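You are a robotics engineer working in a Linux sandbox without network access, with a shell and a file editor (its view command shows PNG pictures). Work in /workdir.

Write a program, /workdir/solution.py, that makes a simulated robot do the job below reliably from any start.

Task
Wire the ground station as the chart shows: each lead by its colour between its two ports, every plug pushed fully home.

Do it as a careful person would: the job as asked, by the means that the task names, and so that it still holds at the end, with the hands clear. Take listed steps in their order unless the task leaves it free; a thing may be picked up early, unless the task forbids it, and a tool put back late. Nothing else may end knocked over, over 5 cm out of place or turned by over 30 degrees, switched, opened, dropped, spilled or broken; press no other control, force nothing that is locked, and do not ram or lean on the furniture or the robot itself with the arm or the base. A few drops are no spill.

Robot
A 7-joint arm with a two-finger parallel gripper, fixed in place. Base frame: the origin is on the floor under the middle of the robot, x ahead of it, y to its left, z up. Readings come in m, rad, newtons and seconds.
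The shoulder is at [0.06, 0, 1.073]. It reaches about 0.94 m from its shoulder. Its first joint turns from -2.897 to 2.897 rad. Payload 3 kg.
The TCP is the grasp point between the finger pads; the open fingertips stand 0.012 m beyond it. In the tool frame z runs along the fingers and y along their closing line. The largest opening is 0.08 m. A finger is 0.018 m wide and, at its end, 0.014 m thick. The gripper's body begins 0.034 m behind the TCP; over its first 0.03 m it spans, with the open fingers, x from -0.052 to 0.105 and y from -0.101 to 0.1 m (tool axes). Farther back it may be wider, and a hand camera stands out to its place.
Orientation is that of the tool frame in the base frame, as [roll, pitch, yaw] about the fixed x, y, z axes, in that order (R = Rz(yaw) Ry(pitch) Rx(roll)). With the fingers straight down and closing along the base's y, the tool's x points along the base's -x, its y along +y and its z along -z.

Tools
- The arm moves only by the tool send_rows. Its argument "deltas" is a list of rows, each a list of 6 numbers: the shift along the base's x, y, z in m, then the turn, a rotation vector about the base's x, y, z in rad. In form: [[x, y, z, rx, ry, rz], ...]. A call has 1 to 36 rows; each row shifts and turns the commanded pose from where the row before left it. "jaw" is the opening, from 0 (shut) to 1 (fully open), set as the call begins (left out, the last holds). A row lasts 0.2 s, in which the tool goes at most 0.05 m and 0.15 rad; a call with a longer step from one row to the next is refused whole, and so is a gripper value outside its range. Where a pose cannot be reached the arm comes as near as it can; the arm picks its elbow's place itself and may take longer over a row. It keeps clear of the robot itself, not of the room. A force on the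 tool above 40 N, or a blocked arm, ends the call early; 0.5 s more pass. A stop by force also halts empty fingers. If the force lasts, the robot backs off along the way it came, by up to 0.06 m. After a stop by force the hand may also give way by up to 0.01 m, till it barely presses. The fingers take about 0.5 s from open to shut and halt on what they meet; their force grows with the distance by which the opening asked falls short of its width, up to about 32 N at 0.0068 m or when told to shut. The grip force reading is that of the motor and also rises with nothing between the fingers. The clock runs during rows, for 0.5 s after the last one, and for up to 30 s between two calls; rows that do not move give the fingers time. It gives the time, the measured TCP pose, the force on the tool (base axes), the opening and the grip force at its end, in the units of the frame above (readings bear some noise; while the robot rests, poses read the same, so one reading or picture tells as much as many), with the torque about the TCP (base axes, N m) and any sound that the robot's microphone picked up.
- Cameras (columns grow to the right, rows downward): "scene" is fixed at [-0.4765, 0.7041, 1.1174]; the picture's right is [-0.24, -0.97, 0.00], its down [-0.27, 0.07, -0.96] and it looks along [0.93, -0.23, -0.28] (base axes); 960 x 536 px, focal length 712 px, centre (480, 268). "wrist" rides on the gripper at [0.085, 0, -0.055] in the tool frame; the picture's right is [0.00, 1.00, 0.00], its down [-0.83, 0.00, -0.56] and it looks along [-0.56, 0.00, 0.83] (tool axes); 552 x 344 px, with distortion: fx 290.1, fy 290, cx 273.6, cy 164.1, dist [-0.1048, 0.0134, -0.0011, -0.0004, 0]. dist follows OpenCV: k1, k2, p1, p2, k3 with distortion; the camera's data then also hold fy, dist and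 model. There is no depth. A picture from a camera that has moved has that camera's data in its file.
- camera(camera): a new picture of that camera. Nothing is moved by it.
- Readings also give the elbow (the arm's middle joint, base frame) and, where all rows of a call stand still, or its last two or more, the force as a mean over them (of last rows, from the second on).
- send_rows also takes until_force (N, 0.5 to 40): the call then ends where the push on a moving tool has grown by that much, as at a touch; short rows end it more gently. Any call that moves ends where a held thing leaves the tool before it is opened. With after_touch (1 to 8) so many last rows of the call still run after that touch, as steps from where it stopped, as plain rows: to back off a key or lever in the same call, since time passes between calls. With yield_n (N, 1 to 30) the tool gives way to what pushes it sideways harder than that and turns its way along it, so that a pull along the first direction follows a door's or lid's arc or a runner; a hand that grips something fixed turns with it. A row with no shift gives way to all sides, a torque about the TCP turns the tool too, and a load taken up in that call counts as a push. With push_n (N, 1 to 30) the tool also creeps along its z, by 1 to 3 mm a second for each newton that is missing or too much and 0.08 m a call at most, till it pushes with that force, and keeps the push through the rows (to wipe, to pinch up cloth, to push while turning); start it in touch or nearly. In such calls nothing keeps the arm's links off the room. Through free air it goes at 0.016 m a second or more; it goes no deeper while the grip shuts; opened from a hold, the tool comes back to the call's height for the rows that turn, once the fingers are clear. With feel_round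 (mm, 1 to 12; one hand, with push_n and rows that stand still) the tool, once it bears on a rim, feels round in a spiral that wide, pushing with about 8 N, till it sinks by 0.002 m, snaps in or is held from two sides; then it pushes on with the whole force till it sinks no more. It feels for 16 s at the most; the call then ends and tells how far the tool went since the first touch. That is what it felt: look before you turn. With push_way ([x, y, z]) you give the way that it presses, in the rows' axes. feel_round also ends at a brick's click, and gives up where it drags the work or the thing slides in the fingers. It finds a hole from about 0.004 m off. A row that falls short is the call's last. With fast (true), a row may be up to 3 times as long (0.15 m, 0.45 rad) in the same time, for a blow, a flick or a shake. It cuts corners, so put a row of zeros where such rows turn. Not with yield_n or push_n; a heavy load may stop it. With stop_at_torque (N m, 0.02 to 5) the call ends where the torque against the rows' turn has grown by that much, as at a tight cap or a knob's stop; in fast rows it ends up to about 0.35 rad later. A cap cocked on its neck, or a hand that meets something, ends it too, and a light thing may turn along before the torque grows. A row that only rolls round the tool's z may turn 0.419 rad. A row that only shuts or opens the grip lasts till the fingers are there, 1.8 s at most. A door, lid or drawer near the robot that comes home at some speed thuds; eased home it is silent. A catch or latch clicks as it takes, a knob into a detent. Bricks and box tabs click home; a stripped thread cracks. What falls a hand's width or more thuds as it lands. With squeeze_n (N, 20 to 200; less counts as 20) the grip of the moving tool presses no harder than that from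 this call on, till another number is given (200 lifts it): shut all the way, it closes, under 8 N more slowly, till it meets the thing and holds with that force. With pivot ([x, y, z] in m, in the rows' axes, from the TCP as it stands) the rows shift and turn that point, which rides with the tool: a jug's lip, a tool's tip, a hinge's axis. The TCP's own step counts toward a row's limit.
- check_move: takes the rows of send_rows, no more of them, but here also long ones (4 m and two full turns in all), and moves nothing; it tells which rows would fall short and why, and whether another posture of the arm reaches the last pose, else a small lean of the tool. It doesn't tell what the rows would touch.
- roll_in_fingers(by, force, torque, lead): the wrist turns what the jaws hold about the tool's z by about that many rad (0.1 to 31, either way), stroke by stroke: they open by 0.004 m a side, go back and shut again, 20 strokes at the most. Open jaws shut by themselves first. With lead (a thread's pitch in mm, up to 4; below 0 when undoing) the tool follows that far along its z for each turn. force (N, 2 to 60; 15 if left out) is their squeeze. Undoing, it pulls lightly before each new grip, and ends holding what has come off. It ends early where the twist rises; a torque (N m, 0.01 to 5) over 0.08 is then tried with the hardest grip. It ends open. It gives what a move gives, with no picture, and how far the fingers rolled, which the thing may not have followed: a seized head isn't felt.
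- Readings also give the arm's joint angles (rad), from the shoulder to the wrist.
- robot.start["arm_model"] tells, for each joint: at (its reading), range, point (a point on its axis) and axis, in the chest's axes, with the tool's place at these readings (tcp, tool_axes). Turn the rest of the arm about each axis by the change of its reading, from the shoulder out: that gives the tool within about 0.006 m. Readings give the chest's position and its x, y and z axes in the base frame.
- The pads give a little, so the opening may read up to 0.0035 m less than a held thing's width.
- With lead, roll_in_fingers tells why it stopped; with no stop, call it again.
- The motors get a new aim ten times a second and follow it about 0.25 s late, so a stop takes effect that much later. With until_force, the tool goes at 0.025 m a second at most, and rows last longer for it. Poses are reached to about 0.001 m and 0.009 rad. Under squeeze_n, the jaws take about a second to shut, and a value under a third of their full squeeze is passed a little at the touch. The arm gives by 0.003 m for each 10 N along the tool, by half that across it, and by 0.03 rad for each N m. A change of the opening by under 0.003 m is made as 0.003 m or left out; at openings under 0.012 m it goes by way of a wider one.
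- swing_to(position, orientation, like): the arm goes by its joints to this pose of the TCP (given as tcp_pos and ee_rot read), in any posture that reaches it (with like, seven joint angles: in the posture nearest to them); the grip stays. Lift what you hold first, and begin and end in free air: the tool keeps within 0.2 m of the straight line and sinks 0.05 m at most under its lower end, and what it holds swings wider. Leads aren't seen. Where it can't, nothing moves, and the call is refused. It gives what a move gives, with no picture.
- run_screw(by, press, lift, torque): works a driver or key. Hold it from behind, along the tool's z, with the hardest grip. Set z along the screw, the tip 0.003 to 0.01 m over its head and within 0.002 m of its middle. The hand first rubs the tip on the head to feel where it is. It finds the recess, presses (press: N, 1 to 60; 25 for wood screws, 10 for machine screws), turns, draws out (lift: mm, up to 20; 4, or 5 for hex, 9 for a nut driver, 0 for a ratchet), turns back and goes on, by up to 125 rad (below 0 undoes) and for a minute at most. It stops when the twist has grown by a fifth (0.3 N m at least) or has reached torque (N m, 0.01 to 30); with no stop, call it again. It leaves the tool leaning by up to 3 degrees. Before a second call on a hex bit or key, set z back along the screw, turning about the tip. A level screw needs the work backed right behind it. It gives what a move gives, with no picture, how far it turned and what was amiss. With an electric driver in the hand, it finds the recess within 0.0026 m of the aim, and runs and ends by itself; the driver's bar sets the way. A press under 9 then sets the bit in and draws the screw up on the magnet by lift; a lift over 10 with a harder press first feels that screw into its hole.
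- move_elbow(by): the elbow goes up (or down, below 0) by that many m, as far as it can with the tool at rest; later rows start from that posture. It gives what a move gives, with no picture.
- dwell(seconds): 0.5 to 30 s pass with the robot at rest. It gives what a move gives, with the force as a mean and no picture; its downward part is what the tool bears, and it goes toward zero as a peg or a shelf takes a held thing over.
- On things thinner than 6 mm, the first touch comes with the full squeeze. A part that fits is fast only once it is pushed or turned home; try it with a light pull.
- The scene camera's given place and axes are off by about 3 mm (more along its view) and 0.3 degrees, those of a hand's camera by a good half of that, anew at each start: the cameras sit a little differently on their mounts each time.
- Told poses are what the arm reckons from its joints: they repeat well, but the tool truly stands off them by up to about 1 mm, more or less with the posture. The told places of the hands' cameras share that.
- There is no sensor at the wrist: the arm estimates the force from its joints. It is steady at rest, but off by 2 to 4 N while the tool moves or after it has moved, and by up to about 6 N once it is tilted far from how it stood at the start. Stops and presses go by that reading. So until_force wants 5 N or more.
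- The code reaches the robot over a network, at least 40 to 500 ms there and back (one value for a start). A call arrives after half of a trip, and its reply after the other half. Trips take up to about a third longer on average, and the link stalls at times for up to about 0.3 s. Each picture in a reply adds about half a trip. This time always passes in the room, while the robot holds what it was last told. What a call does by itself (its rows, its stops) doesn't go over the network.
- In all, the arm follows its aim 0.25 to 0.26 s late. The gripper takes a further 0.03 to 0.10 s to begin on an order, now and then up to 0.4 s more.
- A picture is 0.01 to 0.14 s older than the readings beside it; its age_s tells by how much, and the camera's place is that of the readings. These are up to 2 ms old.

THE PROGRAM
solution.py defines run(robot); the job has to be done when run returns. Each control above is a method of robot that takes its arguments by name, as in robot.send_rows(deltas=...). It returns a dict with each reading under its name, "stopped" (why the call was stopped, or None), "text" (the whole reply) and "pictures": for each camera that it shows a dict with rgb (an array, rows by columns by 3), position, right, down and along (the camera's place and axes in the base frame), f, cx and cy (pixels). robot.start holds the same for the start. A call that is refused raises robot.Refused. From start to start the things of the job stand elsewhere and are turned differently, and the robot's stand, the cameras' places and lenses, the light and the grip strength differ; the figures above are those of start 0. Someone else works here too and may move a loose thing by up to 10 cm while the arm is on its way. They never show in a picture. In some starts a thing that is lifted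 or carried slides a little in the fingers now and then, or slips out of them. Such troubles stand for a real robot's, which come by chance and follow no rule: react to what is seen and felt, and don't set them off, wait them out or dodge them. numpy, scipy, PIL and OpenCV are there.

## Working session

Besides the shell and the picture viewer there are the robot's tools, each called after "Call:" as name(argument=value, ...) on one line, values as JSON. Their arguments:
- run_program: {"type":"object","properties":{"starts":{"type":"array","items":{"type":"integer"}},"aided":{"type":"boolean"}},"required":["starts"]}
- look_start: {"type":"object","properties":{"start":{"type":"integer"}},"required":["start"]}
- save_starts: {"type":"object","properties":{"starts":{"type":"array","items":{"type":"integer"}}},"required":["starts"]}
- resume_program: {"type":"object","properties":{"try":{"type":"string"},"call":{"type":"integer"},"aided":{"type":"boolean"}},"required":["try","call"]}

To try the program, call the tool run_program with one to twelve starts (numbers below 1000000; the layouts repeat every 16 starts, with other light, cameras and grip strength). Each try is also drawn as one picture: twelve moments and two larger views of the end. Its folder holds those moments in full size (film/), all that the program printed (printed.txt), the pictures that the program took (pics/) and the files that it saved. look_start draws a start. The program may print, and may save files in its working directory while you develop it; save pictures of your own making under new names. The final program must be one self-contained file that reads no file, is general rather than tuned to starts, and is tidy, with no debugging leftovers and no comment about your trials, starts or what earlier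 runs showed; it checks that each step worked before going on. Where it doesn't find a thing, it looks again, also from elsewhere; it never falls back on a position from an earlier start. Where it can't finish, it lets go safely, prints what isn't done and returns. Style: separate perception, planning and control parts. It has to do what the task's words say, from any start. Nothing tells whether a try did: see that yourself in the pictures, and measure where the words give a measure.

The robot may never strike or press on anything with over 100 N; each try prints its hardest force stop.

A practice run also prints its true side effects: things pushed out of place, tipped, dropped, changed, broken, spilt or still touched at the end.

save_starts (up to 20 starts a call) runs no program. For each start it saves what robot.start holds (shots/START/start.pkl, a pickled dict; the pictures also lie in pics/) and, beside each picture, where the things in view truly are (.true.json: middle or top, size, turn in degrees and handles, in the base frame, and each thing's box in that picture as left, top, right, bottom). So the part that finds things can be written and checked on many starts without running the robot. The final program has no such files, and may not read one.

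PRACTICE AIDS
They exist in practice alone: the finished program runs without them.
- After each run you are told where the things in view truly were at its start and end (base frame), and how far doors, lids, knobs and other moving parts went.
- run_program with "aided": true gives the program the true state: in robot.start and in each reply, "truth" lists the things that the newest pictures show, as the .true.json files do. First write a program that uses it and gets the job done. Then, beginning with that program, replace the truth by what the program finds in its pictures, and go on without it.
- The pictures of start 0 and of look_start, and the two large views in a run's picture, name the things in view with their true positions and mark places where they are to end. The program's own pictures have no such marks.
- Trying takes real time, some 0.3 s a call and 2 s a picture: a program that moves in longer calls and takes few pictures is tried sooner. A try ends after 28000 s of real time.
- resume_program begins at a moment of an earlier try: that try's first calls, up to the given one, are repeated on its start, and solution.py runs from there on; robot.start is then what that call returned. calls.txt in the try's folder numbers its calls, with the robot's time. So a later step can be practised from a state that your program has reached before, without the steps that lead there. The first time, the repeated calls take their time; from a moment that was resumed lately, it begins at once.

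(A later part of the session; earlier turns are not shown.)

```bash
cd /workdir && ls src && cat src/b_*.py src/c_*.py
```

```text
a_base.py
b_station.py
c_chart.py
d_leads.py
e_plan.py
f_arm.py
g_job.py

# ======================================================================================
# Perception: the station
# ======================================================================================

@dataclass(frozen=True)
class Port:
    name: str
    centre: np.ndarray
    yaw: float
    pin: float


@dataclass
class Station:
    """The four devices, each as the frame at the foot of its face's middle."""
    stands: list

    @classmethod
    def in_row(cls, row):
        return cls([Stand(row.at(kind.middle, 0, 0), row.yaw) for kind in DEVICE_TYPES])

    @property
    def bench_z(self):
        return self.stands[0].origin[2]

    @cached_property
    def ports(self):
        return [Port(f"{kind.name} {label}", stand.at(offset, 0, PORT_HEIGHT), stand.yaw, pin)
                for kind, stand in zip(DEVICE_TYPES, self.stands) for label, offset, pin in kind.ports]

    @cached_property
    def row(self):
        first, last = self.ports[0].centre, self.ports[-1].centre
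        ahead = np.cross(UP, last - first)
        return Stand(first - PORT_HEIGHT * UP, np.arctan2(ahead[1], ahead[0]))


def case_masks(rgb):
    """Where the picture is blue, red and dark grey, with the lettering closed over."""
    smooth = cv2.medianBlur(rgb, 5).astype(np.float32) + 4
    r, g, b = np.moveaxis(smooth, 2, 0)
    masks = ((b > 1.5 * r) & (b > 1.15 * g), (r > 1.9 * g) & (g < 1.3 * b),
             (smooth.max(2) < 1.35 * smooth.min(2)) & (g < 130))
    return np.dstack([cv2.morphologyEx(m.astype(np.uint8), cv2.MORPH_CLOSE, np.ones((9, 9))) for m in masks])


def row_template():
    """Footprint samples (right, ahead, shade, weight) about the hub's middle: cases count, their rims count against."""
    samples = []
    for kind in DEVICE_TYPES:
        for right, ahead in itertools.product(np.arange(-0.08, 0.081, 0.008), np.arange(-0.012, 0.1, 0.008)):
            if abs(right) < kind.width / 2 + 0.012 and ahead < kind.depth + 0.012:
                inside = abs(right) < kind.width / 2 and 0 < ahead < kind.depth
                samples.append((kind.middle - DEVICE_TYPES[1].middle + right, ahead - 0.04, kind.shade,
                                1.0 if inside else -0.7))
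    return np.array(samples)


def find_row(view):
    """The row of devices, to a centimetre or two, from any picture that shows it; None if it isn't there."""
    cell = 0.004
    ticks = np.arange(-1.2, 1.2, cell)
    x, y = np.meshgrid(ticks, ticks)
    masks = case_masks(view.rgb)
    footprint = np.minimum.reduce([view.sample(masks, np.dstack([x, y, np.full_like(x, USUAL_BENCH_Z + h)]),
                                               cv2.INTER_NEAREST) for h in (0.004, 0.035, 0.064)])
    footprint = cv2.GaussianBlur(footprint.astype(np.float32), (0, 0), 1.5)
    right, ahead, shade, weight = row_template().T
    shift_x, shift_y = (s.reshape(-1, 1) for s in np.meshgrid(np.arange(-8, 9), np.arange(-8, 9)))
    red = cv2.blur(footprint[..., 1], (19, 19))
    best_score, best = 0.25, None
    for _ in range(3):
        j, i = np.unravel_index(red.argmax(), red.shape)
        red[max(j - 30, 0):j + 30, max(i - 30, 0):i + 30] = 0
        for yaw in np.radians(np.arange(-180, 180, 2)):
            cols = i + shift_x + np.rint((right * np.sin(yaw) + ahead * np.cos(yaw)) / cell).astype(int)
            rows = j + shift_y + np.rint((ahead * np.sin(yaw) - right * np.cos(yaw)) / cell).astype(int)
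            found = footprint[rows.clip(0, len(ticks) - 1), cols.clip(0, len(ticks) - 1), shade.astype(int)]
            scores = found @ weight / (weight > 0).sum()
            k = scores.argmax()
            if scores[k] > best_score:
                hub = np.array([ticks[i] + shift_x[k, 0] * cell, ticks[j] + shift_y[k, 0] * cell, USUAL_BENCH_Z])
                best_score, best = scores[k], Stand(Stand(hub, yaw).at(-DEVICE_TYPES[1].middle, 0.04, 0), yaw)
    return best


def ring_response(view, stand, right, reach, step):
    """How like a port's rings the face looks, within reach of a place on it; rows run downward."""
    half = int(0.009 / step)
    ticks = np.arange(-half, half + 1) * step
    radius = np.hypot(*np.meshgrid(ticks, ticks))
    rings = np.exp(-((radius - 0.00725) / 0.0009) ** 2) + 0.4 * np.exp(-((radius - 0.003) / 0.0009) ** 2)
    span = half + int(reach / step)
    across, down = np.meshgrid(np.arange(-span, span + 1) * step, np.arange(-span, span + 1) * step)
    patch = view.sample(view.rgb[..., 1].astype(np.float32), stand.at(right + across, 0, PORT_HEIGHT - down),
                        cv2.INTER_CUBIC)
    return cv2.matchTemplate(patch, rings.astype(np.float32), cv2.TM_CCOEFF_NORMED)


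def response_peak(response, step):
    """The best match as (score, shift to the right, shift upward)."""
    _, score, _, (col, row) = cv2.minMaxLoc(response)
    return score, (col - (response.shape[1] - 1) / 2) * step, ((response.shape[0] - 1) / 2 - row) * step


def place_devices(view, row):
    """The devices by their patterns of rings in a picture of the whole row; a faint one goes by the others."""
    shifts, step = {}, 0.0005
    for kind in DEVICE_TYPES:
        best_score = 0.42
        for out in np.arange(-0.02, 0.021, 0.008):
            stand = Stand(row.at(kind.middle, out, 0), row.yaw)
            response = np.mean([ring_response(view, stand, offset, 0.02, step) for _, offset, _ in kind.ports], 0)
            score, right, up = response_peak(response[len(response) // 2 - 12:len(response) // 2 + 13], step)
            if score > best_score:
                middle = view.on_level(view.project(stand.at(right, 0, PORT_HEIGHT + up)), row.origin[2] + PORT_HEIGHT)
                best_score, shifts[kind.middle] = score, middle - row.at(kind.middle, 0, PORT_HEIGHT)
    if len(shifts) < 2:
        return Station.in_row(row)
    slope, base = np.polyfit(list(shifts), list(shifts.values()), 1)
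    origins = [row.at(k.middle, 0, 0) + shifts.get(k.middle, base + slope * k.middle) for k in DEVICE_TYPES]
    yaw = Station([Stand(origin, row.yaw) for origin in origins]).row.yaw
    return Station([Stand(origin, yaw) for origin in origins])


def sight_rings(view, station, reach):
    """The pixel of every port's rings that the view shows whole, by the port's number."""
    sightings, step = {}, 0.0001
    hidden = cv2.dilate(finger_mask(view), np.ones((3, 3)))
    for number, port in enumerate(station.ports):
        face = Stand(port.centre - PORT_HEIGHT * UP, port.yaw)
        corners = face.at(*box_corners((-0.008, 0, PORT_HEIGHT - 0.008), (0.008, 0, PORT_HEIGHT + 0.008)).T)
        to_port = port.centre - view.position
        if (unit(to_port) @ face.ahead < 0.5 or np.linalg.norm(to_port) > 0.5
                or not all(view.shows(c, 4) for c in corners) or view.sample(hidden, corners[None]).any()):
            continue
        score, right, up = response_peak(ring_response(view, face, 0, reach, step), step)
        if score > 0.6 and max(abs(right), abs(up)) < reach - 2 * step:
            sightings[number] = view.project(face.at(right, 0, PORT_HEIGHT + up))
    return sightings


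def pad_seams(view):
    """The ends of the four edges, two on each finger, where the black pad meets the grey finger."""
    pose, opening = view.hand
    rear = [(-0.0092, opening / 2 + 0.0094, up) for up in (-0.007, 0.005)]
    top = [(forward, opening / 2 + 0.0071, 0.0077) for forward in (-0.005, 0.005)]
    return pose.position + np.vstack([[rear, top], np.array([rear, top]) * (1, -1, 1)]) @ pose.axes.T


def sight_seams(view):
    """Each pad seam as a pixel on it and its normal in the picture."""
    grey, steps = view.rgb.astype(np.float32).mean(2), np.arange(-18, 18, 0.1)
    seams = []
    for start, end in view.project(pad_seams(view)):
        normal = unit(np.array([end[1] - start[1], start[0] - end[0]]))
        normal *= np.sign(normal[0] * (start[0] - view.centre[0]))
        pixels = np.linspace(start, end, 25)[:, None] + steps[:, None] * normal
        profile = map_coordinates(grey, [pixels[..., 1], pixels[..., 0]], order=1).mean(0)
        seams.append(((start + end) / 2 + steps[gaussian_filter1d(profile, 8, order=1).argmax()] * normal, normal))
    return np.array(seams)


def adjust(views, station, mount, reach):
    """Fits the devices, the bench's height and the wrist camera's mount to the rings and fingers in raw views.

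    Returns the station, the mount and how often each port was seen.
    """
    sightings = [sight_rings(view.corrected(mount), station, reach) for view in views]
    on_seams, normals = np.median([sight_seams(view.corrected(mount)) for view in views], 0).swapaxes(0, 1)

    def unpack(v):
        stands = [Stand(np.array([x, y, v[6]]), yaw) for x, y, yaw in v[7:19].reshape(4, 3)]
        return Station(stands), v[:6], v[19:].reshape(-1, 3)

    def residuals(v):
        fitted, fitted_mount, arm_errors = unpack(v)
        centres = np.array([port.centre for port in fitted.ports])
        seams = views[0].corrected(fitted_mount).project(pad_seams(views[0]).mean(1))
        parts = [fitted_mount[:3] / 0.002, fitted_mount[3:] / 0.004, arm_errors.ravel() / 0.0004,
                 wrap(v[9:19:3] - fitted.row.yaw) / 0.03, ((seams - on_seams) * normals).sum(1) / 0.4]
        for view, seen, error in zip(views, sightings, arm_errors):
            if seen:
                pixels = view.corrected(fitted_mount).project(centres[list(seen)] - error)
                parts.append((pixels - np.array(list(seen.values()))).ravel() / 0.2)
        return np.concatenate(parts)

    first = np.concatenate([mount, [station.bench_z]] + [[*s.origin[:2], s.yaw] for s in station.stands]
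                           + [np.zeros(3 * len(views))])
    fit = least_squares(residuals, first, loss="soft_l1", f_scale=2.0, x_scale=0.001, max_nfev=30)
    fitted, fitted_mount, _ = unpack(fit.x)
    return fitted, fitted_mount, [sum(n in seen for seen in sightings) for n in range(len(station.ports))]


def finger_mask(view):
    """Where the fingers stand in a wrist picture."""
    mask = np.zeros(view.rgb.shape[:2], np.uint8)
    pose, opening = view.hand
    sections = ((-0.0100, 0.0, 0.0150), (0.008, 0.0, 0.0165), (0.009, 0.007, 0.018), (0.040, 0.018, 0.042))
    for side, pair in itertools.product((-1, 1), zip(sections, sections[1:])):
        corners = np.array([(forward, side * (opening / 2 + left), up)
                            for up, inner, outer in pair for left in (inner, outer) for forward in (-0.0098, 0.0098)])
        paint_hull(mask, view, pose.position + corners @ pose.axes.T)
    return mask


# ======================================================================================
# Perception: colours and the chart
# ======================================================================================

def log_colour(rgb):
    """Redness, yellowness and brightness on a log scale, where light and colour cast only add an offset."""
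    r, g, b = np.moveaxis(np.log(rgb.astype(np.float32) + 6), -1, 0)
    return np.stack([r - g, g - b, (r + g + b) / 3], -1)


def ramp(value, low, high):
    return np.clip((value - low) / (high - low), 0, 1)


def largest_blob(mask, thickness):
    mask = cv2.morphologyEx(mask.astype(np.uint8), cv2.MORPH_CLOSE, np.ones((9, 9)))
    _, labels, stats, _ = cv2.connectedComponentsWithStats(
        cv2.morphologyEx(mask, cv2.MORPH_OPEN, np.ones((thickness, thickness))))
    return labels == 1 + stats[1:, cv2.CC_STAT_AREA].argmax() if len(stats) > 1 else None


def read_chart(view, station):
    """The colour drawn at each port, left to right; None if the picture doesn't give a sound wiring.

    The chart draws the devices as panels in the row's order, with a line running down from each port.
    """
    right, rise = np.meshgrid(np.arange(-0.08, 0.60, 0.001), np.arange(0.28, 0.06, -0.001))
    card = log_colour(view.sample(view.rgb, station.row.at(right, -0.14 - 0.42 * rise, 0.09 + 0.9 * rise),
                                  cv2.INTER_CUBIC))
    blue_panel = largest_blob(card[..., 0] + card[..., 1] < -0.45, 15)
    red_panel = largest_blob(card[..., 0] > 0.45, 15)
    if blue_panel is None or red_panel is None:
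        return None
    first, width = np.flatnonzero(blue_panel.any(0))[0], red_panel.any(0).sum()
    foot = int(np.median([np.flatnonzero(column)[-1] for column in red_panel.T if column.any()]))
    for slope, drop in itertools.product((0, 0.01, -0.01, 0.02, -0.02, 0.035, -0.035), (12, 9, 15)):
        columns = np.arange(first, min(first + int(4.3 * width), card.shape[1]))
        rows = foot + drop + np.rint(slope * (columns - first - 1.5 * width)).astype(int)
        line = np.mean([card[(rows + k).clip(0, len(card) - 1), columns] for k in range(-3, 4)], 0)
        wiring = colours_along(line - np.median(line, 0))
        if wiring and all(len({port.pin for port, c in zip(station.ports, wiring) if c == colour}) == 1
                          for colour in COLOURS):
            return wiring
    return None


def colours_along(line):
    """The ten lines that a scan across the card meets, two of each colour; None if there aren't just those."""
    redness, yellowness, brightness = cv2.GaussianBlur(line[None], (0, 0), 1.2)[0].T
    outline = np.maximum(np.roll(brightness, 5), np.roll(brightness, -5))
    signals = {"red": redness / 0.9, "green": np.minimum(-redness / 0.6, yellowness / 0.3),
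               "blue": np.minimum(-redness, -yellowness) / 0.4, "yellow": (yellowness - abs(redness)) / 0.6,
               "white": np.minimum(brightness / 0.12, (brightness - outline) / 0.15)}
    taken, found = np.zeros(len(line), bool), []
    for colour, signal in signals.items():
        strengths = []
        for _ in range(3):
            k = np.where(taken, -1, signal).argmax()
            strengths.append(signal[k])
            if len(strengths) < 3:
                found.append((k, colour))
                taken[max(k - 10, 0):k + 11] = True
        if strengths[1] < 0.3 or strengths[2] > 0.6 * strengths[1]:
            return None
    return [colour for _, colour in sorted(found)]
```

```bash
cd /workdir && cat src/d_leads.py
```

```text
# ======================================================================================
# Perception: the leads
# ======================================================================================

@dataclass(frozen=True)
class Plug:
    """A plug by the middle of its grip; yaw and pitch give the way that its pin points."""
    colour: str
    centre: np.ndarray
    yaw: float
    pitch: float = 0.0
    roll: float = 0.0
    match: float = 0.0      # how well its outline covers what the pictures show, up to 1
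    seat: Port = None

    @cached_property
    def axes(self):
        return Rotation.from_euler("ZYX", [self.yaw, -self.pitch, self.roll]).as_matrix()

    def along(self, distance):
        return self.centre + distance * self.axes[:, 0]

    @classmethod
    def seated(cls, colour, port):
        return cls(colour, port.centre - heading(port.yaw) * BODY_LENGTH / 2, port.yaw, seat=port)


def plug_parts():
    """Grip and cone, then the rooms that pin and cord may take, as the corners of convex pieces in the plug's axes."""
    half, flat, back = BODY_WIDTH / 2, BODY_WIDTH / 2 - 0.0015, -BODY_LENGTH / 2
    section = [(a * p, b * q) for a in (-1, 1) for b in (-1, 1) for p, q in ((half, flat), (flat, half))]
    angles = np.arange(12) * np.pi / 6

    def ring(x, radius):
        return [(x, radius * np.cos(a), radius * np.sin(a)) for a in angles]

    tail = back - RELIEF_LENGTH
    return [np.array([(x, y, z) for x in (back, -back) for y, z in section]),
            np.array(ring(back, 0.0044) + ring(tail, 0.003)),
            np.array(ring(-back + 0.001, 0.003) + ring(-back + VIDEO_PIN, 0.003)),
            np.array(ring(tail, 0.003) + ring(tail - 0.012, 0.006))]


GRIP, CONE, PIN_ROOM, CORD_ROOM = plug_parts()


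class Sight:
    """A wrist view sorted by colour: a share per lead colour, the bare wood, and what hides the bench."""

    def __init__(self, view, station, seated=()):
        self.view = view
        self.fingers = finger_mask(view)
        cases = [np.zeros_like(self.fingers) for _ in DEVICE_TYPES]
        for mask, kind, stand in zip(cases, DEVICE_TYPES, station.stands):
            corners = box_corners((-kind.width / 2, -kind.depth, 0), (kind.width / 2, 0, CASE_HEIGHT))
            paint_hull(mask, view, stand.at(*corners.T))
        receiver, hub, every_case = (cv2.dilate(m, np.ones((3, 3))) > 0 for m in (*cases[:2], np.max(cases, 0)))
        plugged = np.zeros_like(self.fingers)
        for plug, part in itertools.product(seated, (GRIP, CONE)):
            paint_hull(plugged, view, plug.centre + 1.15 * part @ plug.axes.T)
        self.cases = every_case
        self.hidden = every_case | (self.fingers > 0) | (plugged > 0)
        self.lookalikes = {"blue": receiver, "red": hub, "white": every_case}
        colour = log_colour(cv2.GaussianBlur(view.rgb.astype(np.float32), (0, 0), 0.6))
        woody = (abs(colour[..., 0] - 0.26) < 0.2) & (abs(colour[..., 1] - 0.42) < 0.2) & ~self.hidden
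        wood = np.median(colour[woody], 0) if woody.sum() > 500 else np.array([0.25, 0.38, 4.8], np.float32)
        redness, yellowness, brightness = np.moveaxis(colour - wood, 2, 0)
        self.wood = (abs(redness) < 0.16) & (abs(yellowness - 1.3 * redness) < 0.16) & ~self.hidden
        weight = self.wood.astype(np.float32)
        light = cv2.blur(weight * brightness, (41, 41)) / (cv2.blur(weight, (41, 41)) + 0.02)
        coolness = -(redness + yellowness) / 2
        blue = ramp(coolness, 0.38, 0.56) * ramp(-yellowness, 0.3, 0.45)
        green = ramp(-redness, 0.2, 0.5) * ramp(yellowness - 0.5 * redness, 0.0, 0.2)
        tinted = cv2.dilate(np.maximum(blue, green), np.ones((3, 3)))
        self.shares = {
            "red": ramp(redness - 0.4 * yellowness, 0.25, 0.6), "green": green, "blue": blue,
            "yellow": ramp(yellowness - 1.5 * redness, 0.2, 0.5) * ramp(yellowness, 0.1, 0.25) * (1 - tinted),
            "white": ramp(coolness, 0.07, 0.19) * ramp(brightness - light, -0.15, 0.1) * (1 - tinted)}

    def others(self, colour):
        return np.max([share for c, share in self.shares.items() if c != colour], 0)

    def telling(self, colour):
        """Where the picture tells whether the colour's lead is there: not behind fingers, leads or its like."""
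        covered = (cv2.dilate(self.others(colour) * ~self.cases, np.ones((3, 3))) > 0.5) & (self.shares[colour] < 0.8)
        return ~(covered | (self.fingers > 0) | self.lookalikes.get(colour, False))


def outline_distance(view, centre, axes, pixels, parts=(GRIP, CONE)):
    """Signed distance in pixels from a plug's outline, negative inside."""
    distances = []
    for part in parts:
        corners = view.project(centre + part @ axes.T)
        hull = corners[cv2.convexHull(corners.astype(np.float32), returnPoints=False).ravel()]
        edges = np.roll(hull, -1, 0) - hull
        normals = np.column_stack([edges[:, 1], -edges[:, 0]]) / (np.linalg.norm(edges, axis=1)[:, None] + 1e-9)
        distances.append((pixels @ normals.T - (hull * normals).sum(1)).max(1))
    return np.min(distances, 0)


def fit_outline(sights, colour, place, spread, margins):
    """Fits the numbers of place(numbers) -> (centre, axes), each near zero by its spread, to the colour seen.

    Returns the numbers and the worst overlap of outline and colour over the sights.
    """
    numbers = np.zeros(len(spread))
    known = [sight.telling(colour) for sight in sights]
    for margin in margins:
        centre, axes = place(numbers)
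        patches = []
        for sight, usable in zip(sights, known):
            scale = sight.view.focal[0] / np.linalg.norm(centre - sight.view.position)
            rows, columns = np.nonzero(usable)
            pixels = np.column_stack([columns, rows]).astype(float)
            pixels = pixels[abs(pixels - sight.view.project(centre)).max(1) < 0.055 * scale]
            pixels = pixels[outline_distance(sight.view, centre, axes, pixels) < margin * scale + 1.5]
            unsure = (CORD_ROOM, PIN_ROOM) if colour == "white" else (CORD_ROOM,)
            pixels = pixels[(outline_distance(sight.view, centre, axes, pixels, unsure) > 0)
                            | (outline_distance(sight.view, centre, axes, pixels) < -1.5)]
            seen = sight.shares[colour][pixels[:, 1].astype(int), pixels[:, 0].astype(int)]
            patches.append((sight.view, pixels, seen, max(1.5, 0.6 * margin * scale)))

        def covers(v):
            return [np.clip(0.5 - outline_distance(view, *place(v), pixels) / soft, 0, 1)
                    for view, pixels, _, soft in patches]

        def residuals(u):
            return np.concatenate([cover - patch[2] for cover, patch in zip(covers(u * spread), patches)] + [u])

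        numbers = spread * least_squares(lambda u: residuals(u - 1), numbers / spread + 1, diff_step=0.01,
                                         max_nfev=12, ftol=1e-3).x - spread
    overlaps = [np.minimum(cover, seen).sum() / np.maximum(cover, seen).sum() if cover.sum() > 40 else 0.0
                for cover, (_, _, seen, _) in zip(covers(numbers), patches)]
    return numbers, min(overlaps)


def fit_plug(sights, plug, spread=(0.01, 0.01, 0.0002, 0.5, 0.001, 0.001)):
    """The plug's place, yaw, pitch and roll refined on the sights; by default it only slides and turns."""
    def moved(v):
        return Plug(plug.colour, plug.centre + v[:3], plug.yaw + v[3], plug.pitch + v[4], plug.roll + v[5])

    numbers, match = fit_outline(sights, plug.colour, lambda v: (moved(v).centre, moved(v).axes), np.array(spread),
                                 (0.006, 0.002))
    return replace(moved(numbers), match=match)


def fit_lying_plug(sights, plug, bench_z):
    """The plug flat on the bench, unless the sights together show that it lies on something."""
    flat = fit_plug(sights, Plug(plug.colour, np.append(plug.centre[:2], bench_z + BODY_WIDTH / 2), plug.yaw))
    if flat.match > 0.82 or len(sights) < 2:
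        return flat
    raised = fit_plug(sights, plug, (0.01, 0.01, 0.003, 0.5, 0.04, 0.04))
    return raised if raised.match > flat.match + 0.06 and raised.centre[2] > flat.centre[2] else flat


def stand_out(sight, plug):
    """How far a plug in a port stands out from home, and how well that agrees with the sight."""
    def drawn_out(v):
        return plug.along(-v[0]) + plug.axes[:, 1] * v[1], plug.axes

    numbers, match = fit_outline([sight], plug.colour, drawn_out, np.array([0.004, 0.0005]), (0.008, 0.003))
    return numbers[0], match


def plug_kernels(cell):
    """Filters that answer to a plug seen from above, one for each of 24 headings in the map's plane."""
    ticks = np.arange(-14, 15) * cell
    right, out = np.meshgrid(ticks, ticks)
    kernels = {}
    for angle in np.arange(24) * np.pi / 12:
        x, y = -right * np.sin(angle) - out * np.cos(angle), abs(right * np.cos(angle) - out * np.sin(angle))
        body, cone = (abs(x) < 0.013) & (y < 0.0062), (x < -0.015) & (x > -0.025) & (y < 0.003)
        beside = (abs(x) < 0.024) & (y > 0.0095) & (y < 0.0135)
        front = (x > 0.017) & (x < 0.025) & (y < 0.004)
        kernels[angle] = (0.85 * body / body.sum() + 0.15 * cone / cone.sum()
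                          - 0.4 * beside / beside.sum() - 0.25 * front / front.sum()).astype(np.float32)
    return kernels


class BenchMap:
    """The bench before the row, seen from above and pieced together from several sights."""
    CELL, LEFT = 0.002, -0.30

    def __init__(self, sights, station):
        self.sights, self.row = sights, station.row
        right, out = np.meshgrid(np.arange(self.LEFT, 0.80, self.CELL), np.arange(0, 0.44, self.CELL))
        low, high = self.row.at(right, out, 0.003), self.row.at(right, out, 0.011)
        nearest = np.full(right.shape, np.inf)
        self.shares = {colour: np.zeros(right.shape, np.float32) for colour in COLOURS}
        self.solids = {colour: np.zeros(right.shape, np.float32) for colour in COLOURS}
        self.wood = np.zeros(right.shape, bool)
        for sight in sights:
            view = sight.view
            distance = np.linalg.norm(low - view.position, axis=2)
            use = (view.sample((~sight.hidden).astype(np.float32), low) > 0.99) & (distance < nearest)
            nearest[use] = distance[use]
            self.wood[use] = view.sample(sight.wood.astype(np.float32), low)[use] > 0.5
            for colour, share in sight.shares.items():
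                below = view.sample(share, low)
                self.shares[colour][use] = below[use]
                self.solids[colour][use] = np.minimum(below, view.sample(share, high))[use]
        wood = cv2.morphologyEx(self.wood.astype(np.uint8), cv2.MORPH_OPEN, np.ones((5, 5)))
        self.top = cv2.morphologyEx(wood, cv2.MORPH_CLOSE, np.ones((25, 25))).astype(np.float32)
        near_top = cv2.dilate(self.top, np.ones((5, 5)))
        self.shares["white"] *= near_top
        self.solids["white"] *= near_top

    def value(self, image, points):
        """The map image at the places under the points; zero off the map."""
        local = self.row.local(np.asarray(points))
        cells = ((local[..., :2] - (self.LEFT, 0)) / self.CELL).reshape(1, -1, 2).astype(np.float32)
        return cv2.remap(image, cells[..., 0], cells[..., 1], cv2.INTER_LINEAR).reshape(local.shape[:-1])

    def others(self, colour):
        return np.max([share for c, share in self.shares.items() if c != colour], 0)

    def occupied(self, colour, own_weight):
        """Where there is no bare bench, the colour's own lead counting only by its weight."""
        own = cv2.dilate(self.shares[colour], np.ones((3, 3))) > 0.5
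        return np.maximum(np.where(own, own_weight, ~self.wood), self.others(colour)).astype(np.float32)

    def touches_others(self, colour):
        """Whether the colour's lead lies on, under or against another one; specks such as pins don't count."""
        leads = {}
        for c, share in self.shares.items():
            _, labels, stats, _ = cv2.connectedComponentsWithStats((share > 0.7).astype(np.uint8))
            leads[c] = ((labels > 0) & (stats[labels, cv2.CC_STAT_AREA] > 25)).astype(np.uint8)
        return bool((cv2.dilate(leads.pop(colour), np.ones((5, 5))) & np.max(list(leads.values()), 0)).any())

    def sights_of(self, point):
        """The sights that show the point's surroundings, the nearest first."""
        showing = [s for s in self.sights if s.view.shows(point, 12)
                   and not s.view.sample(s.fingers, point[None, None], cv2.INTER_NEAREST).any()]
        return sorted(showing, key=lambda s: np.linalg.norm(s.view.position - point))

    def shows_empty(self, port, colour):
        """Whether the port is in plain sight without a plug of the colour in it."""
        face = Stand(port.centre, port.yaw)
        mouth = face.at(*lattice((-0.004, 0, -0.004), (0.004, 0, 0.004), 0.001).T)[None]
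        grip = face.at(*lattice((-0.004, 0.008, 0), (0.004, 0.026, 0), 0.002).T)[None]
        return any(s.view.sample(np.maximum(s.shares[colour], s.others(colour)), mouth).mean() < 0.5
                   and s.view.sample(s.shares[colour], grip).mean() < 0.8 for s in self.sights_of(port.centre)[:1])

    def clutter_round(self, plug):
        """A function that tells for points how much of any lead lies there, the plug itself left out."""
        sight = (self.sights_of(plug.centre) or self.sights)[0]
        own = np.zeros_like(sight.fingers)
        for part in (GRIP, CONE, PIN_ROOM):
            paint_hull(own, sight.view, plug.centre + part @ plug.axes.T)
        own = cv2.dilate(own, np.ones((5, 5))) > 0
        others = np.max([s * ~own if c in (plug.colour, "white") else s for c, s in sight.shares.items()], 0)
        others = (ramp(others, 0.35, 0.7) * ~sight.hidden).astype(np.float32)
        return lambda points: sight.view.sample(others, points[None])[0]

    def find_plugs(self, colour, count):
        """Up to count loose plugs of the colour, the clearest first."""
        evidence = np.maximum(self.solids[colour], 0.35 * self.others(colour))
        kernels = plug_kernels(self.CELL)
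        answers = np.array([cv2.filter2D(evidence, -1, k, borderType=cv2.BORDER_CONSTANT) for k in kernels.values()])
        best, plugs = answers.max(0), []
        for _ in range(count + 2 if count else 0):
            j, i = np.unravel_index(best.argmax(), best.shape)
            if best[j, i] < 0.4:
                break
            centre = self.row.at(self.LEFT + i * self.CELL, j * self.CELL, BODY_WIDTH / 2)
            yaw = self.row.yaw + list(kernels)[answers[:, j, i].argmax()]
            cv2.circle(best, (int(i), int(j)), 6, 0, -1)
            sights = self.sights_of(centre)[:2]
            if sights and all(np.linalg.norm(centre - p.along(-0.005)) > 0.02 or p.match < 0.6 for p in plugs):
                plugs.append(max((fit_lying_plug(sights, Plug(colour, centre, yaw + flip), self.row.origin[2])
                                  for flip in (0, np.pi)), key=self.likelihood))
        kept = []
        for plug in sorted(plugs, key=self.likelihood, reverse=True):
            if plug.match > 0.5 and all(np.linalg.norm(plug.centre - p.centre) > 0.012 for p in kept):
                kept.append(plug)
        return kept[:count]

    def likelihood(self, plug):
        """The plug's match, raised where a cord leads on from its cone; that tells its front from its back."""
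        yaws = plug.yaw + np.radians(np.arange(-40, 41, 4))
        rays = np.multiply.outer(np.arange(0.004, 0.03, 0.002), np.array([heading(yaw) for yaw in yaws]))
        evidence = np.maximum(self.shares[plug.colour], 0.5 * self.others(plug.colour))
        tail = plug.along(-BODY_LENGTH / 2 - RELIEF_LENGTH)
        return plug.match + 0.2 * self.value(evidence, tail - rays).mean(0).max()


@dataclass(frozen=True)
class Hold:
    """How a plug sits in the fingers: its middle from the TCP in the hand's axes, and its pitch in them."""
    colour: str
    offset: np.ndarray
    pitch: float

    @classmethod
    def taken(cls, plug, pose):
        """The hold that comes of shutting the fingers at the pose: they centre the plug and turn it square."""
        forward, _, up = plug.axes[:, 0] @ pose.axes
        return cls(plug.colour, (plug.centre - pose.position) @ pose.axes * (1, 0, 1), np.arctan2(up, forward))
```

```bash
cd /workdir && cat src/e_plan.py
```

```text
# ======================================================================================
# Planning
# ======================================================================================

SHOULDER = np.array([0.06, 0.0, 1.073])
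WRIST_REACH = 0.710         # shoulder to wrist with the elbow all but straight
FINGER_TIP, FINGER_HALF_WIDTH, FINGER_THICKNESS = 0.012, 0.009, 0.014
GRIP_OPENING = 0.023
GRASP_LIMIT = 3.5           # a grasp that costs more is too likely to catch something else
USUAL_TILT = 0.2
CARRY_HEIGHT, CARRY_LANE = 0.07, 0.11    # a held plug travels this high and at least this far from the row
APPROACH_HEIGHT = 0.10      # and comes to its port from this height
HOIST_HEIGHT = 0.49         # held this high by one plug, a lead hangs clear of the bench and the other cords
LANDING_HEIGHT = 0.40       # held this high, its other plug has come down on the bench
HOIST_TILT, TRAVEL_TILT = 0.5, -0.15
CORD_TRAIL = 0.04           # the cord leaves a held plug this far behind the TCP
TAUT_SPAN = 0.38            # from there to the lead's other plug, when that begins to be drawn along
REST_AREA = ((-0.25, 0.10, 0), (ROW_LENGTH + 0.02, 0.23, 0))     # where plugs may be laid, in the row's frame
LANDING_AREA = ((-0.20, 0.14, 0), (ROW_LENGTH, 0.24, 0))         # where a hoisted lead's other plug may come to lie
IN_THE_WAY = 0.04           # a loose plug this near a lead's ports, along the row, would end up under its cord
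BERTH = 0.055               # the width of bench that a plug set aside takes

HAND_POINTS = np.vstack([
    lattice((-0.024, -0.102, 0.035), (0.024, 0.102, 0.035), 0.008),     # the body's underside
    lattice((-0.032, -0.102, 0.060), (0.032, 0.102, 0.100), 0.020),     # the body
    lattice((0.030, -0.018, 0.039), (0.053, 0.018, 0.090), 0.012),      # the box on its front
    lattice((-0.106, -0.018, 0.034), (-0.040, 0.018, 0.090), 0.012),    # the camera
    lattice((-0.055, -0.055, 0.120), (0.055, 0.055, 0.240), 0.030)])    # the wrist


def finger_points(opening):
    tip = lattice((-FINGER_HALF_WIDTH, 0, -FINGER_TIP), (FINGER_HALF_WIDTH, FINGER_THICKNESS, 0.008), 0.007)
    root = lattice((-0.010, 0.012, 0.022), (0.010, 0.030, 0.022), 0.007)
    finger = np.vstack([tip, root]) + (0, opening / 2, 0)
    return np.vstack([finger, finger * (1, -1, 1)])


def bearing_of(point):
    return float(np.arctan2(point[1], point[0] - SHOULDER[0]))


def within_reach(pose):
    """Whether the arm reaches the pose, with the wrist's last joint short of its stops."""
    up = pose.axes[:, 2]
    to_shoulder = SHOULDER - pose.position - 0.207 * up
    rise = to_shoulder @ up
    return (np.hypot(np.linalg.norm(to_shoulder - rise * up) - 0.088, rise) < WRIST_REACH
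            and -1.7 < pose.yaw - bearing_of(pose.position) < 3.3)


def drawn_within_reach(view):
    """A pose to look from, drawn toward the robot and tipped away from it as far as the reach asks."""
    for _ in range(15):
        if not within_reach(view):
            view = replace(view.shifted(-0.01 * heading(bearing_of(view.position))), tilt=view.tilt + 0.04)
    return view


class Room:
    """What the hand has to keep off: the devices with screen and aerials, the chart, and the plugs that are in."""

    def __init__(self, station, seated):
        self.station, self.row = station, station.row
        self.boxes, numbers = [], itertools.count()
        for kind, stand in zip(DEVICE_TYPES, station.stands):
            boxes = [((-kind.width / 2, -kind.depth, -0.1), (kind.width / 2, 0, CASE_HEIGHT))]
            boxes += {"monitor": [((-0.066, -0.075, 0), (0.066, -0.034, 0.150))],
                      "receiver": [((-0.066, -0.072, 0), (0.066, -0.044, 0.152))],
                      "hub": [((-0.25, -0.40, 0), (0.35, -0.120, 0.360))]}.get(kind.name, [])
            boxes += [((offset - 0.007, 0, PORT_HEIGHT - 0.007), (offset + 0.007, 0.039, PORT_HEIGHT + 0.007))
                      for _, offset, _ in kind.ports if next(numbers) in seated]
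            self.boxes.append((stand, np.array(boxes)))

    def clearance(self, points):
        gaps = []
        for stand, boxes in self.boxes:
            local = stand.local(points)[:, None]
            beyond = np.maximum(np.maximum(boxes[:, 0] - local, local - boxes[:, 1]), 0)
            gaps.append(np.sqrt((beyond ** 2).sum(2).min()))
        return min(gaps)

    def admits(self, pose, opening, margin=0.003):
        body = pose.position + HAND_POINTS @ pose.axes.T
        fingers = pose.position + finger_points(opening) @ pose.axes.T
        return (within_reach(pose) and body[:, 2].min() > self.station.bench_z + 0.014
                and self.clearance(np.vstack([body, fingers])) > margin)

    def admits_descent(self, pose, opening):
        return all(self.admits(pose.shifted(rise * UP), opening) for rise in (0, 0.03, 0.06))


def tip_drop(pose, opening):
    """How far below the TCP the lowest corner of the fingertips lies."""
    half = opening / 2 + FINGER_THICKNESS
    return -(box_corners((-FINGER_HALF_WIDTH, -half, -FINGER_TIP), (FINGER_HALF_WIDTH, half, 0)) @ pose.axes[2]).min()


def wrist_yaws(yaw, row):
    """The heading as the wrist can reach it, going round one way or the other."""
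    turned = row.yaw + wrap(yaw - row.yaw)
    return turned, turned + 2 * np.pi


def seat_pose(room, hold, port):
    """The pose in which the held plug is home in the port; None if the hand can't be there."""
    for roll in (0.0, 0.12, -0.12, 0.24, -0.24):
        pose = Pose(np.zeros(3), wrist_yaws(port.yaw, room.row)[0], -hold.pitch, roll)
        pose = pose.shifted(Plug.seated(hold.colour, port).centre - pose.axes @ hold.offset)
        if room.admits(pose, GRIP_OPENING, 0.0015):
            return pose
    return None


@dataclass(frozen=True)
class Grasp:
    pose: Pose
    opening: float
    cost: float = 0.0


def finger_tracks(pose, inner, opening, z):
    """Points at height z that the fingertips come down on or sweep over as they shut to inner."""
    side = lattice((-0.011, inner, 0), (0.011, opening / 2 + FINGER_THICKNESS, 0), 0.002)
    flat = replace(pose, tilt=0.0, roll=0.0)
    tips = pose.position - FINGER_TIP * pose.axes[:, 2]
    return np.append(tips[:2], z) + np.vstack([side, side * (1, -1, 1)]) @ flat.axes.T


def lowered_to(pose, opening, floor):
    """The pose with the fingertips just at the floor's height, still astride the line that it was on."""
    rise = floor + tip_drop(pose, opening) - pose.position[2]
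    return pose.shifted(rise * (UP + np.tan(pose.roll) * np.cross(heading(pose.yaw), UP)))


def plan_grasp(room, plug, clutter, port, limit):
    """The best grasp on a plug's grip: one that can go on into the port or, without a port, any that moves it."""
    bench_z, options = room.station.bench_z, []
    along = np.arange(-0.03, 0.026, 0.002)
    covered = clutter(np.array([plug.along(x) + 0.006 * UP for x in along]))
    tilts = (USUAL_TILT, 0.15, 0.28, 0.36) if port else (USUAL_TILT, 0.32, 0.05, -0.15, -0.35)
    for flip, skew, tilt, roll, back, rise in itertools.product(
            (0,) if port else (0, np.pi), (0, 0.15, -0.15, 0.3, -0.3), tilts, (0, 0.12, -0.12),
            (0.002, 0.0, 0.005, 0.008) if port else (0.002, 0.008, -0.004, -0.009), (0.0015, 0.005)):
        cost = (3 * abs(skew) + 2 * abs(tilt - USUAL_TILT) + 5 * abs(roll) + 60 * abs(back - 0.002)
                + 100 * (rise - 0.0015) + 0.3 * flip + covered @ np.where(abs(along + back) < 0.0105, 1.5, 0.25))
        options.append((cost, flip, skew, tilt, roll, back, rise))
    best = None
    for cost, flip, skew, tilt, roll, back, rise in sorted(options):
        if cost >= limit:
            break
        opening = GRIP_OPENING + 0.02 * abs(skew)
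        for yaw in wrist_yaws(plug.yaw + flip + skew, room.row):
            pose = Pose(plug.along(-back), yaw, tilt + np.clip(plug.pitch * np.cos(flip), -0.4, 0.15), roll)
            pose = lowered_to(pose, opening, max(bench_z + rise, plug.centre[2] - BODY_WIDTH / 2))
            if not within_reach(pose):
                continue
            in_way = clutter(finger_tracks(pose, 0.008, opening, bench_z + 0.004)).mean()
            total = cost + in_way * (15 if rise > 0.004 else 40)
            if (total < limit and room.admits_descent(pose, opening)
                    and (not port or seat_pose(room, Hold.taken(plug, pose), port))):
                best, limit = Grasp(pose, opening, total), total
    return best


def grasp_in_port(room, colour, port):
    """The grasp on a plug that is home in the port; None if the hand can't be there."""
    pose = seat_pose(room, Hold(colour, np.array([0.0, 0.0, -0.008]), -USUAL_TILT), port)
    return pose and Grasp(pose, GRIP_OPENING)


@dataclass(frozen=True)
class Step:
    """Take the plug to the port of this number or, with no port, lay it in the berth, a stretch along the row.

    The lead's other plug, its mate, should end near the place mate_to along the row; None leaves it as it is.
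    """
    plug: Plug
    mate: Plug
    grasp: Grasp
    port: int = None
    berth: tuple = (-np.inf, np.inf)
    mate_to: float = None


def plan_rest(room, bench, step, near):
    """The pose in which to lay down the step's plug: near a point, on bare bench, in its berth, facing the row."""
    row, plug, pose = room.row, step.plug, step.grasp.pose
    foot = np.append(plug.centre[:2], room.station.bench_z)
    places = lattice(*REST_AREA, 0.01)
    spots = row.at(*places.T)
    costs = (30 * bench.value(cv2.blur(bench.occupied(plug.colour, 0.4), (29, 33)), spots)
             + 4 * np.linalg.norm(spots - near, axis=1) + 6 * abs(places[:, 1] - 0.16)
             + 50 * abs(places[:, 0] - places[:, 0].clip(*step.berth)))
    if step.mate and step.mate.seat:
        costs += 50 * np.maximum(np.linalg.norm(spots - step.mate.centre, axis=1) + CORD_TRAIL - TAUT_SPAN, 0)
    for spot in spots[costs.argsort()[:400]]:
        if not within_reach(Pose(spot + 0.05 * UP + 0.02 * row.ahead, row.yaw, USUAL_TILT)):
            continue
        for off in (0, 0.5, -0.5, 1, -1):
            for yaw in wrist_yaws(pose.yaw + row.yaw + off - plug.yaw, row):
                rest = replace(pose, position=spot + turn((yaw - pose.yaw) * UP) @ (pose.position - foot), yaw=yaw)
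                if room.admits_descent(rest, GRIP_OPENING):
                    return rest
    return pose


def strides(points):
    return np.linalg.norm(np.diff(points, axis=0), axis=1)


def polyline(corners):
    return np.vstack([np.linspace(a, b, int(length / 0.004) + 2)
                      for a, b, length in zip(corners, corners[1:], strides(corners))])


def dragged(point, path):
    """The track of a loose plug whose cord is drawn along the path."""
    track = [point]
    for puller in path:
        way = puller - track[-1]
        track.append(track[-1] + way * max(1 - TAUT_SPAN / np.linalg.norm(way), 0))
    return np.array(track)


def drag_cost(bench, step, goal):
    """The risk in carrying a plug low to a goal, its loose mate trailing.

    Leads that touch may be wound round each other, a mate drawn over cords catches on them, and one that ends on the
    wrong side leaves a twist in the cord.
    """
    row, occupied = bench.row, bench.occupied(step.plug.colour, 0)
    start, end = row.local(np.array([step.plug.centre, goal]))[:, 0]
    path = polyline([step.plug.centre, row.at(end, CARRY_LANE, 0), goal]) - CORD_TRAIL * row.ahead
    track = dragged(step.mate.centre, path)
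    (before, _, _), (after, out, _) = row.local(track[[0, -1]])
    crossings = int((start < before) != (end < after)) + int((end < after) != (end < step.mate_to))
    cost = (0.5 * strides(path).sum() + 6 * bench.touches_others(step.plug.colour) + 1.5 * abs(after - step.mate_to)
            + crossings ** 2 + 200 * strides(track) @ bench.value(cv2.blur(occupied, (7, 7)), track[1:]))
    if strides(track).sum() > 0.01:
        cost += 30 * bench.value(cv2.blur(occupied, (29, 33)), track[-1]) + 20 * max(CARRY_LANE - out, 0)
    return cost


def plan_hoist(bench, step, goal):
    """Lifts the whole lead free, sets the mate down on bare bench and lays the cord out in a bow toward the goal.

    Returns the cost and the poses to pass through.
    """
    row = bench.row

    def hung_over(right, out, height, tilt=HOIST_TILT):
        return Pose(row.at(right, out - CORD_TRAIL, height), row.yaw, tilt)

    end = row.local(goal)[:2] + (0, CORD_TRAIL)
    places = lattice(*LANDING_AREA, 0.01)
    apart = (places[:, 0] - end[0]) * np.sign(step.mate_to - end[0])
    crowding = bench.value(cv2.GaussianBlur(bench.occupied(step.plug.colour, 0), (0, 0), 14), row.at(*places.T))
    costs = (2 + 35 * crowding + 1.5 * abs(places[:, 0] - step.mate_to) + 6 * abs(places[:, 1] - 0.18)
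             + 3 * (apart < 0) + 100 * abs(abs(apart) - abs(apart).clip(BERTH, 0.29)))
    ways = np.column_stack([0.4 * np.sign(end[0] - places[:, 0]), np.full(len(places), 0.9)])
    landings = places[:, :2] - 0.035 * ways     # the mate tips over the way that its cord is laid
    best = next((k for k in costs.argsort() if within_reach(hung_over(*landings[k], HOIST_HEIGHT))), costs.argmin())
    landing, way, chord = landings[best], ways[best], end - landings[best]
    outward = min((CORD_LENGTH ** 2 - chord @ chord) / (2 * (CORD_LENGTH - chord @ way)), 0.16)
    right, out, _ = row.local((step.mate or step.plug).centre)
    poses = (hung_over(right, max(out, CARRY_LANE + CORD_TRAIL), HOIST_HEIGHT), hung_over(*landing, HOIST_HEIGHT),
             hung_over(*landing, LANDING_HEIGHT),
             hung_over(*landing + outward * way, LANDING_HEIGHT - outward, 0.1))
    return costs[best], [drawn_within_reach(pose) for pose in poses]


def plan_route(bench, step, goal):
    """The safer way to bring the step's plug toward a goal, as its cost and the poses to pass through."""
    if step.mate_to is None or abs(wrap(step.grasp.pose.yaw - step.plug.yaw)) > np.pi / 2:
        return 0.0, []
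    dragging = drag_cost(bench, step, goal) if step.mate else np.inf
    return min((dragging, []), plan_hoist(bench, step, goal), key=lambda route: route[0])


class Planner:
    """Chooses the steps.

    A lead drawn from under another one hooks it, and hooks add up to knots. So the leads are wired one at a time,
    and those that a finished cord would come to lie on are set aside beforehand.
    """

    def __init__(self, station, wiring):
        self.station, self.wiring = station, wiring
        self.pairs = {colour: [n for n, c in enumerate(wiring) if c == colour] for colour in COLOURS}
        self.seated = set()     # the numbers of the ports that have their plug
        self.tries = Counter()  # steps spent on each colour since one of its plugs last went in
        self.misses = []        # places where a grasp came to nothing

    @property
    def room(self):
        return Room(self.station, self.seated)

    def room_without(self, number):
        return Room(self.station, self.seated - {number})

    def seated_plug(self, number):
        return Plug.seated(self.wiring[number], self.station.ports[number])

    def note_seated(self, number):
        self.seated.add(number)
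        self.tries[self.wiring[number]] = 0

    def free_ports(self, colour):
        return [n for n in self.pairs[colour] if n not in self.seated]

    def other_port(self, number):
        return sum(self.pairs[self.wiring[number]]) - number

    def open_leads(self):
        return sorted((c for c in COLOURS if self.free_ports(c)), key=lambda c: sum(self.pairs[c]))

    def along_row(self, thing):
        return self.station.row.local(thing.centre)[0]

    def stretch(self, colours, plugs=()):
        """The part of the row that these leads' ports and these plugs take up."""
        places = [self.along_row(t) for t in [self.station.ports[n] for c in colours for n in self.pairs[c]] + [*plugs]]
        return min(places), max(places)

    def mate_of(self, plug, loose):
        mates = [self.seated_plug(n) for n in self.pairs[plug.colour] if n in self.seated]
        return next(iter(mates + [p for p in loose if p.colour == plug.colour and p is not plug]), None)

    def grasp(self, bench, plug, limit, port=None):
        """The best grasp within a limit that shrinks for a plug that was missed before or isn't seen clearly."""
        misses = sum(np.linalg.norm((plug.centre - miss)[:2]) < 0.012 for miss in self.misses)
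        return plan_grasp(self.room, plug, bench.clutter_round(plug), port,
                          limit - 2 * misses - 4 * max(0.75 - plug.match, 0))

    def berths(self, loose, leads):
        """The plugs that lie where earlier leads will run, each with its berth; those that go farthest come first."""
        berths, filled = [], {-1: 0, 1: 0}
        for k in range(len(leads) - 1, 0, -1):
            left, right = self.stretch(leads[:k])
            plugs = [p for p in loose if p.colour == leads[k]]
            rightward = right + IN_THE_WAY + 2 * BERTH < REST_AREA[1][0] and all(
                self.along_row(p) > (left + right) / 2 for p in plugs)
            side, end = (1, right) if rightward else (-1, left)
            for plug in sorted(plugs, key=lambda p: side * self.along_row(p)):
                margin = IN_THE_WAY + BERTH * filled[side]
                if side * (self.along_row(plug) - end) < margin - 0.012 * filled[side]:
                    berths.append((plug, end + side * (margin + 0.02), side))
                    filled[side] += 1
        return berths[::-1]

    def clearing_step(self, bench, loose, leads):
        berths = self.berths(loose, leads)
        for plug, edge, side in berths:
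            grasp = self.tries[plug.colour] < 4 and self.grasp(bench, plug, GRASP_LIMIT)
            if grasp:
                mate = self.mate_of(plug, loose)
                return Step(plug, mate, grasp, berth=tuple(sorted((edge, side * np.inf))),
                            mate_to=next((place for other, place, _ in berths if other is mate), None))
        return None

    def wiring_step(self, bench, loose, colour, limit):
        """Takes a plug of the lead to a port, or first to a place where it can be taken properly."""
        ports, choices = self.station.ports, []
        for plug in (p for p in loose if p.colour == colour):
            mate = self.mate_of(plug, loose)
            for number in self.free_ports(colour):
                grasp = self.grasp(bench, plug, limit, ports[number])
                if grasp:
                    mate_to = None if mate and mate.seat else self.along_row(ports[self.other_port(number)])
                    step = Step(plug, mate, grasp, number, mate_to=mate_to)
                    choices.append((grasp.cost + plan_route(bench, step, ports[number].centre)[0], step))
        for plug in (p for p in loose if p.colour == colour and not choices):
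            grasp = self.grasp(bench, plug, limit)
            if grasp:
                return Step(plug, self.mate_of(plug, loose), grasp)
        return min(choices, key=lambda choice: choice[0])[1] if choices else None

    def fresh_start(self, colour):
        """Takes a half-wired lead by its seated plug, to hoist it free, lay it anew and plug it in again."""
        for number in self.seated.intersection(self.pairs[colour]):
            grasp = grasp_in_port(self.room_without(number), colour, self.station.ports[number])
            return grasp and Step(self.seated_plug(number), None, grasp, number,
                                  mate_to=self.along_row(self.station.ports[self.other_port(number)]))
        return None

    def conflicts(self, colour, loose):
        """How many other loose plugs the lead's cord would bury, and how many it would pass on its way."""
        own = [p for p in loose if p.colour == colour]
        others = np.array([self.along_row(p) for p in loose if p.colour != colour])
        return tuple(int(((left - IN_THE_WAY / 2 < others) & (others < right + IN_THE_WAY / 2)).sum())
                     for left, right in (self.stretch([colour]), self.stretch([colour], own)))

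    def leads_in_turn(self, loose):
        """The open leads: a half-wired one first, then those with the fewest conflicts."""
        return sorted(self.open_leads(), key=lambda c: (len(self.free_ports(c)), self.conflicts(c, loose)))

    def next_step(self, bench, loose):
        """The next step for the lead whose turn it is; None if there is no good one."""
        colour = self.leads_in_turn(loose)[0]
        if len(self.free_ports(colour)) == 1:
            return self.wiring_step(bench, loose, colour, GRASP_LIMIT) if self.tries[colour] < 3 else None
        clearing = self.clearing_step(bench, loose, self.open_leads())
        if clearing and (clearing.plug.colour != colour or any(self.conflicts(colour, loose))):
            return clearing
        return self.wiring_step(bench, loose, colour, GRASP_LIMIT) or clearing

    def way_round(self, bench, loose):
        """A step for when there is no good one: a fresh start, another lead or, at the last, a poorer grasp."""
        leads = self.leads_in_turn(loose)
        steps = itertools.chain(map(self.fresh_start, leads),
                                (self.wiring_step(bench, loose, colour, limit * GRASP_LIMIT)
                                 for limit in (1, 2, 4) for colour in leads))
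        return next(filter(None, steps), None)
```

```bash
cd /workdir && cat src/f_arm.py
```

```text
# ======================================================================================
# Control: the arm
# ======================================================================================

STILL = np.zeros(6)
FULL_OPENING = 0.08
GIVE = 0.00015      # metres per newton across the tool


class Arm:
    """The robot's controls, with the commanded pose kept track of and the wrist camera's mount applied."""

    def __init__(self, robot):
        self.robot = robot
        self.reading = robot.start
        self.aim = Pose.of(self.reading, 0.0)
        self.mount = np.zeros(6)
        self.sounds = ""

    @property
    def pose(self):
        return Pose.of(self.reading, self.aim.yaw)

    @property
    def opening(self):
        return self.reading["gripper_width"]

    @property
    def force(self):
        return np.array(self.reading["contact_force"])

    def send(self, rows, end, **options):
        """Sends rows that lead to the pose end; says whether they all ran.

        Stops and presses shift the commanded pose, so the aim is then taken anew from the readings.
        """
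        self.reading = self.robot.send_rows(deltas=[[float(v) for v in row] for row in rows], **options)
        self.sounds += str(self.reading.get("heard") or "")
        self.aim = end
        cut_short = bool(self.reading["stopped"]) or "out of reach" in self.reading["text"]
        if cut_short or "push_n" in options or not self.is_at(end):
            self.aim = self.pose
        LOG(' send',len(rows),{k:round(v,2) for k,v in options.items() if k not in('push_way','pivot')},'t',self.reading['time_s'],'err',((self.pose.position-end.position)*1e3).round(1),round(self.pose.angle_to(end),3),'F',self.force.round(1),'w',self.opening,self.reading.get('heard') or '',(self.reading['stopped'] or '')[:150],'q',np.round(self.reading['joint angles'],1),self.reading.get('out of reach, approached as far as the arm can') and 'SHORT '+self.reading.get('out of reach, approached as far as the arm can') or '')  #DBG
        return not cut_short

    @property
    def elbow_lean(self):
        """How far the upper arm has rolled from the posture with the elbow upright."""
        return abs(self.reading["joint angles"][2])

    def raise_elbow(self):
        """Brings the elbow back up with the tool at rest, before its drift runs the shoulder into its stops."""
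        with contextlib.suppress(self.robot.Refused):
            self.reading = self.robot.move_elbow(by=0.3)
        LOG('NOTE elbow',np.round(self.reading['joint angles'][:3],1))  #DBG

    def swing(self, pose):
        """Goes to the pose by the joints, into the posture with the elbow upright; stays put if there is no way."""
        bearing = bearing_of(pose.position)
        angles = Rotation.from_matrix(pose.axes @ TOOL_TO_LEVEL).as_euler("xyz")
        with contextlib.suppress(self.robot.Refused):
            self.reading = self.robot.swing_to(position=pose.position.tolist(), orientation=angles.tolist(),
                                               like=[bearing, -0.3, 0.0, 2.4, 0.0, 1.1, bearing - pose.yaw])
            self.aim = Pose.of(self.reading, pose.yaw)
        LOG('NOTE swing',np.round(self.reading['joint angles'],1),self.reading['stopped'])  #DBG

    def is_at(self, pose):
        return np.linalg.norm(self.pose.position - pose.position) < 0.004 and self.pose.angle_to(pose) < 0.035

    def move(self, *poses, step=0.04, **options):
        """Goes through the poses in straight lines; says whether it got there without a stop."""
        path = [self.aim]
        for pose in poses:
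            last = path[-1]
            distance = np.linalg.norm(pose.position - last.position)
            count = int(np.ceil(max(distance / step, last.angle_to(pose) / 0.14, 1)))
            path += [last.toward(pose, (k + 1) / count) for k in range(count)]
        rows = [np.append(b.position - a.position, Rotation.from_matrix(b.axes @ a.axes.T).as_rotvec())
                for a, b in zip(path, path[1:])]
        for k in range(0, len(rows), 36):
            if not self.send(rows[k:k + 36], path[min(k + 36, len(rows))], **options):
                return False
        return True

    def settle(self, pose, tolerance, free_way=np.zeros(3)):
        """Takes out what the arm falls short of a pose by, but not along free_way; says whether it is there."""
        for _ in range(4):
            error = pose.position - self.pose.position
            error -= (error @ free_way) * free_way
            if np.linalg.norm(error) < tolerance and self.is_at(pose):
                break
            if not self.move(replace(pose, position=self.aim.position + 0.8 * error) if self.is_at(pose) else pose):
                break
        return self.is_at(pose)

    def touch_down(self, by, force=7):
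        """Goes down by so much or till it bears on something; returns how far short it stayed."""
        goal = self.aim.shifted(-by * UP)
        for _ in range(3):
            before = self.force[2]
            if self.move(goal, until_force=force) or self.force[2] - before > 3:
                break
        return self.pose.position[2] - goal.position[2]

    def relax(self):
        """Backs off by as much as the arm is sprung."""
        self.move(self.aim.shifted(GIVE * self.force))
        self.aim = self.pose

    def set_opening(self, opening):
        self.send([STILL], self.aim, jaw=opening / FULL_OPENING)

    def press(self, way, force, rows=3, **options):
        """Creeps along a way till the tool pushes with the force."""
        self.send([STILL] * rows, self.aim, push_n=force, push_way=way.tolist(), **options)

    def press_turning(self, way, force, rotation, centre):
        """Presses along a way while the tool turns by a rotation vector about a point."""
        self.send([np.append(np.zeros(3), rotation / 2)] * 2 + [STILL] * 7, self.aim, push_n=force,
                  push_way=way.tolist(), pivot=(centre - self.pose.position).tolist())

    def raw_look(self):
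        reply = self.robot.camera(camera="wrist")
        TRUTH[:] = reply.get('truth') or []; PICS.append(dict(reply['pictures']['wrist'],rgb=None,hand=(astuple(self.pose),self.opening))); LOG('  pic',len(PICS)-1)  #DBG
        return View.of(reply["pictures"]["wrist"], (self.pose, self.opening))

    def look(self):
        return self.raw_look().corrected(self.mount)
```

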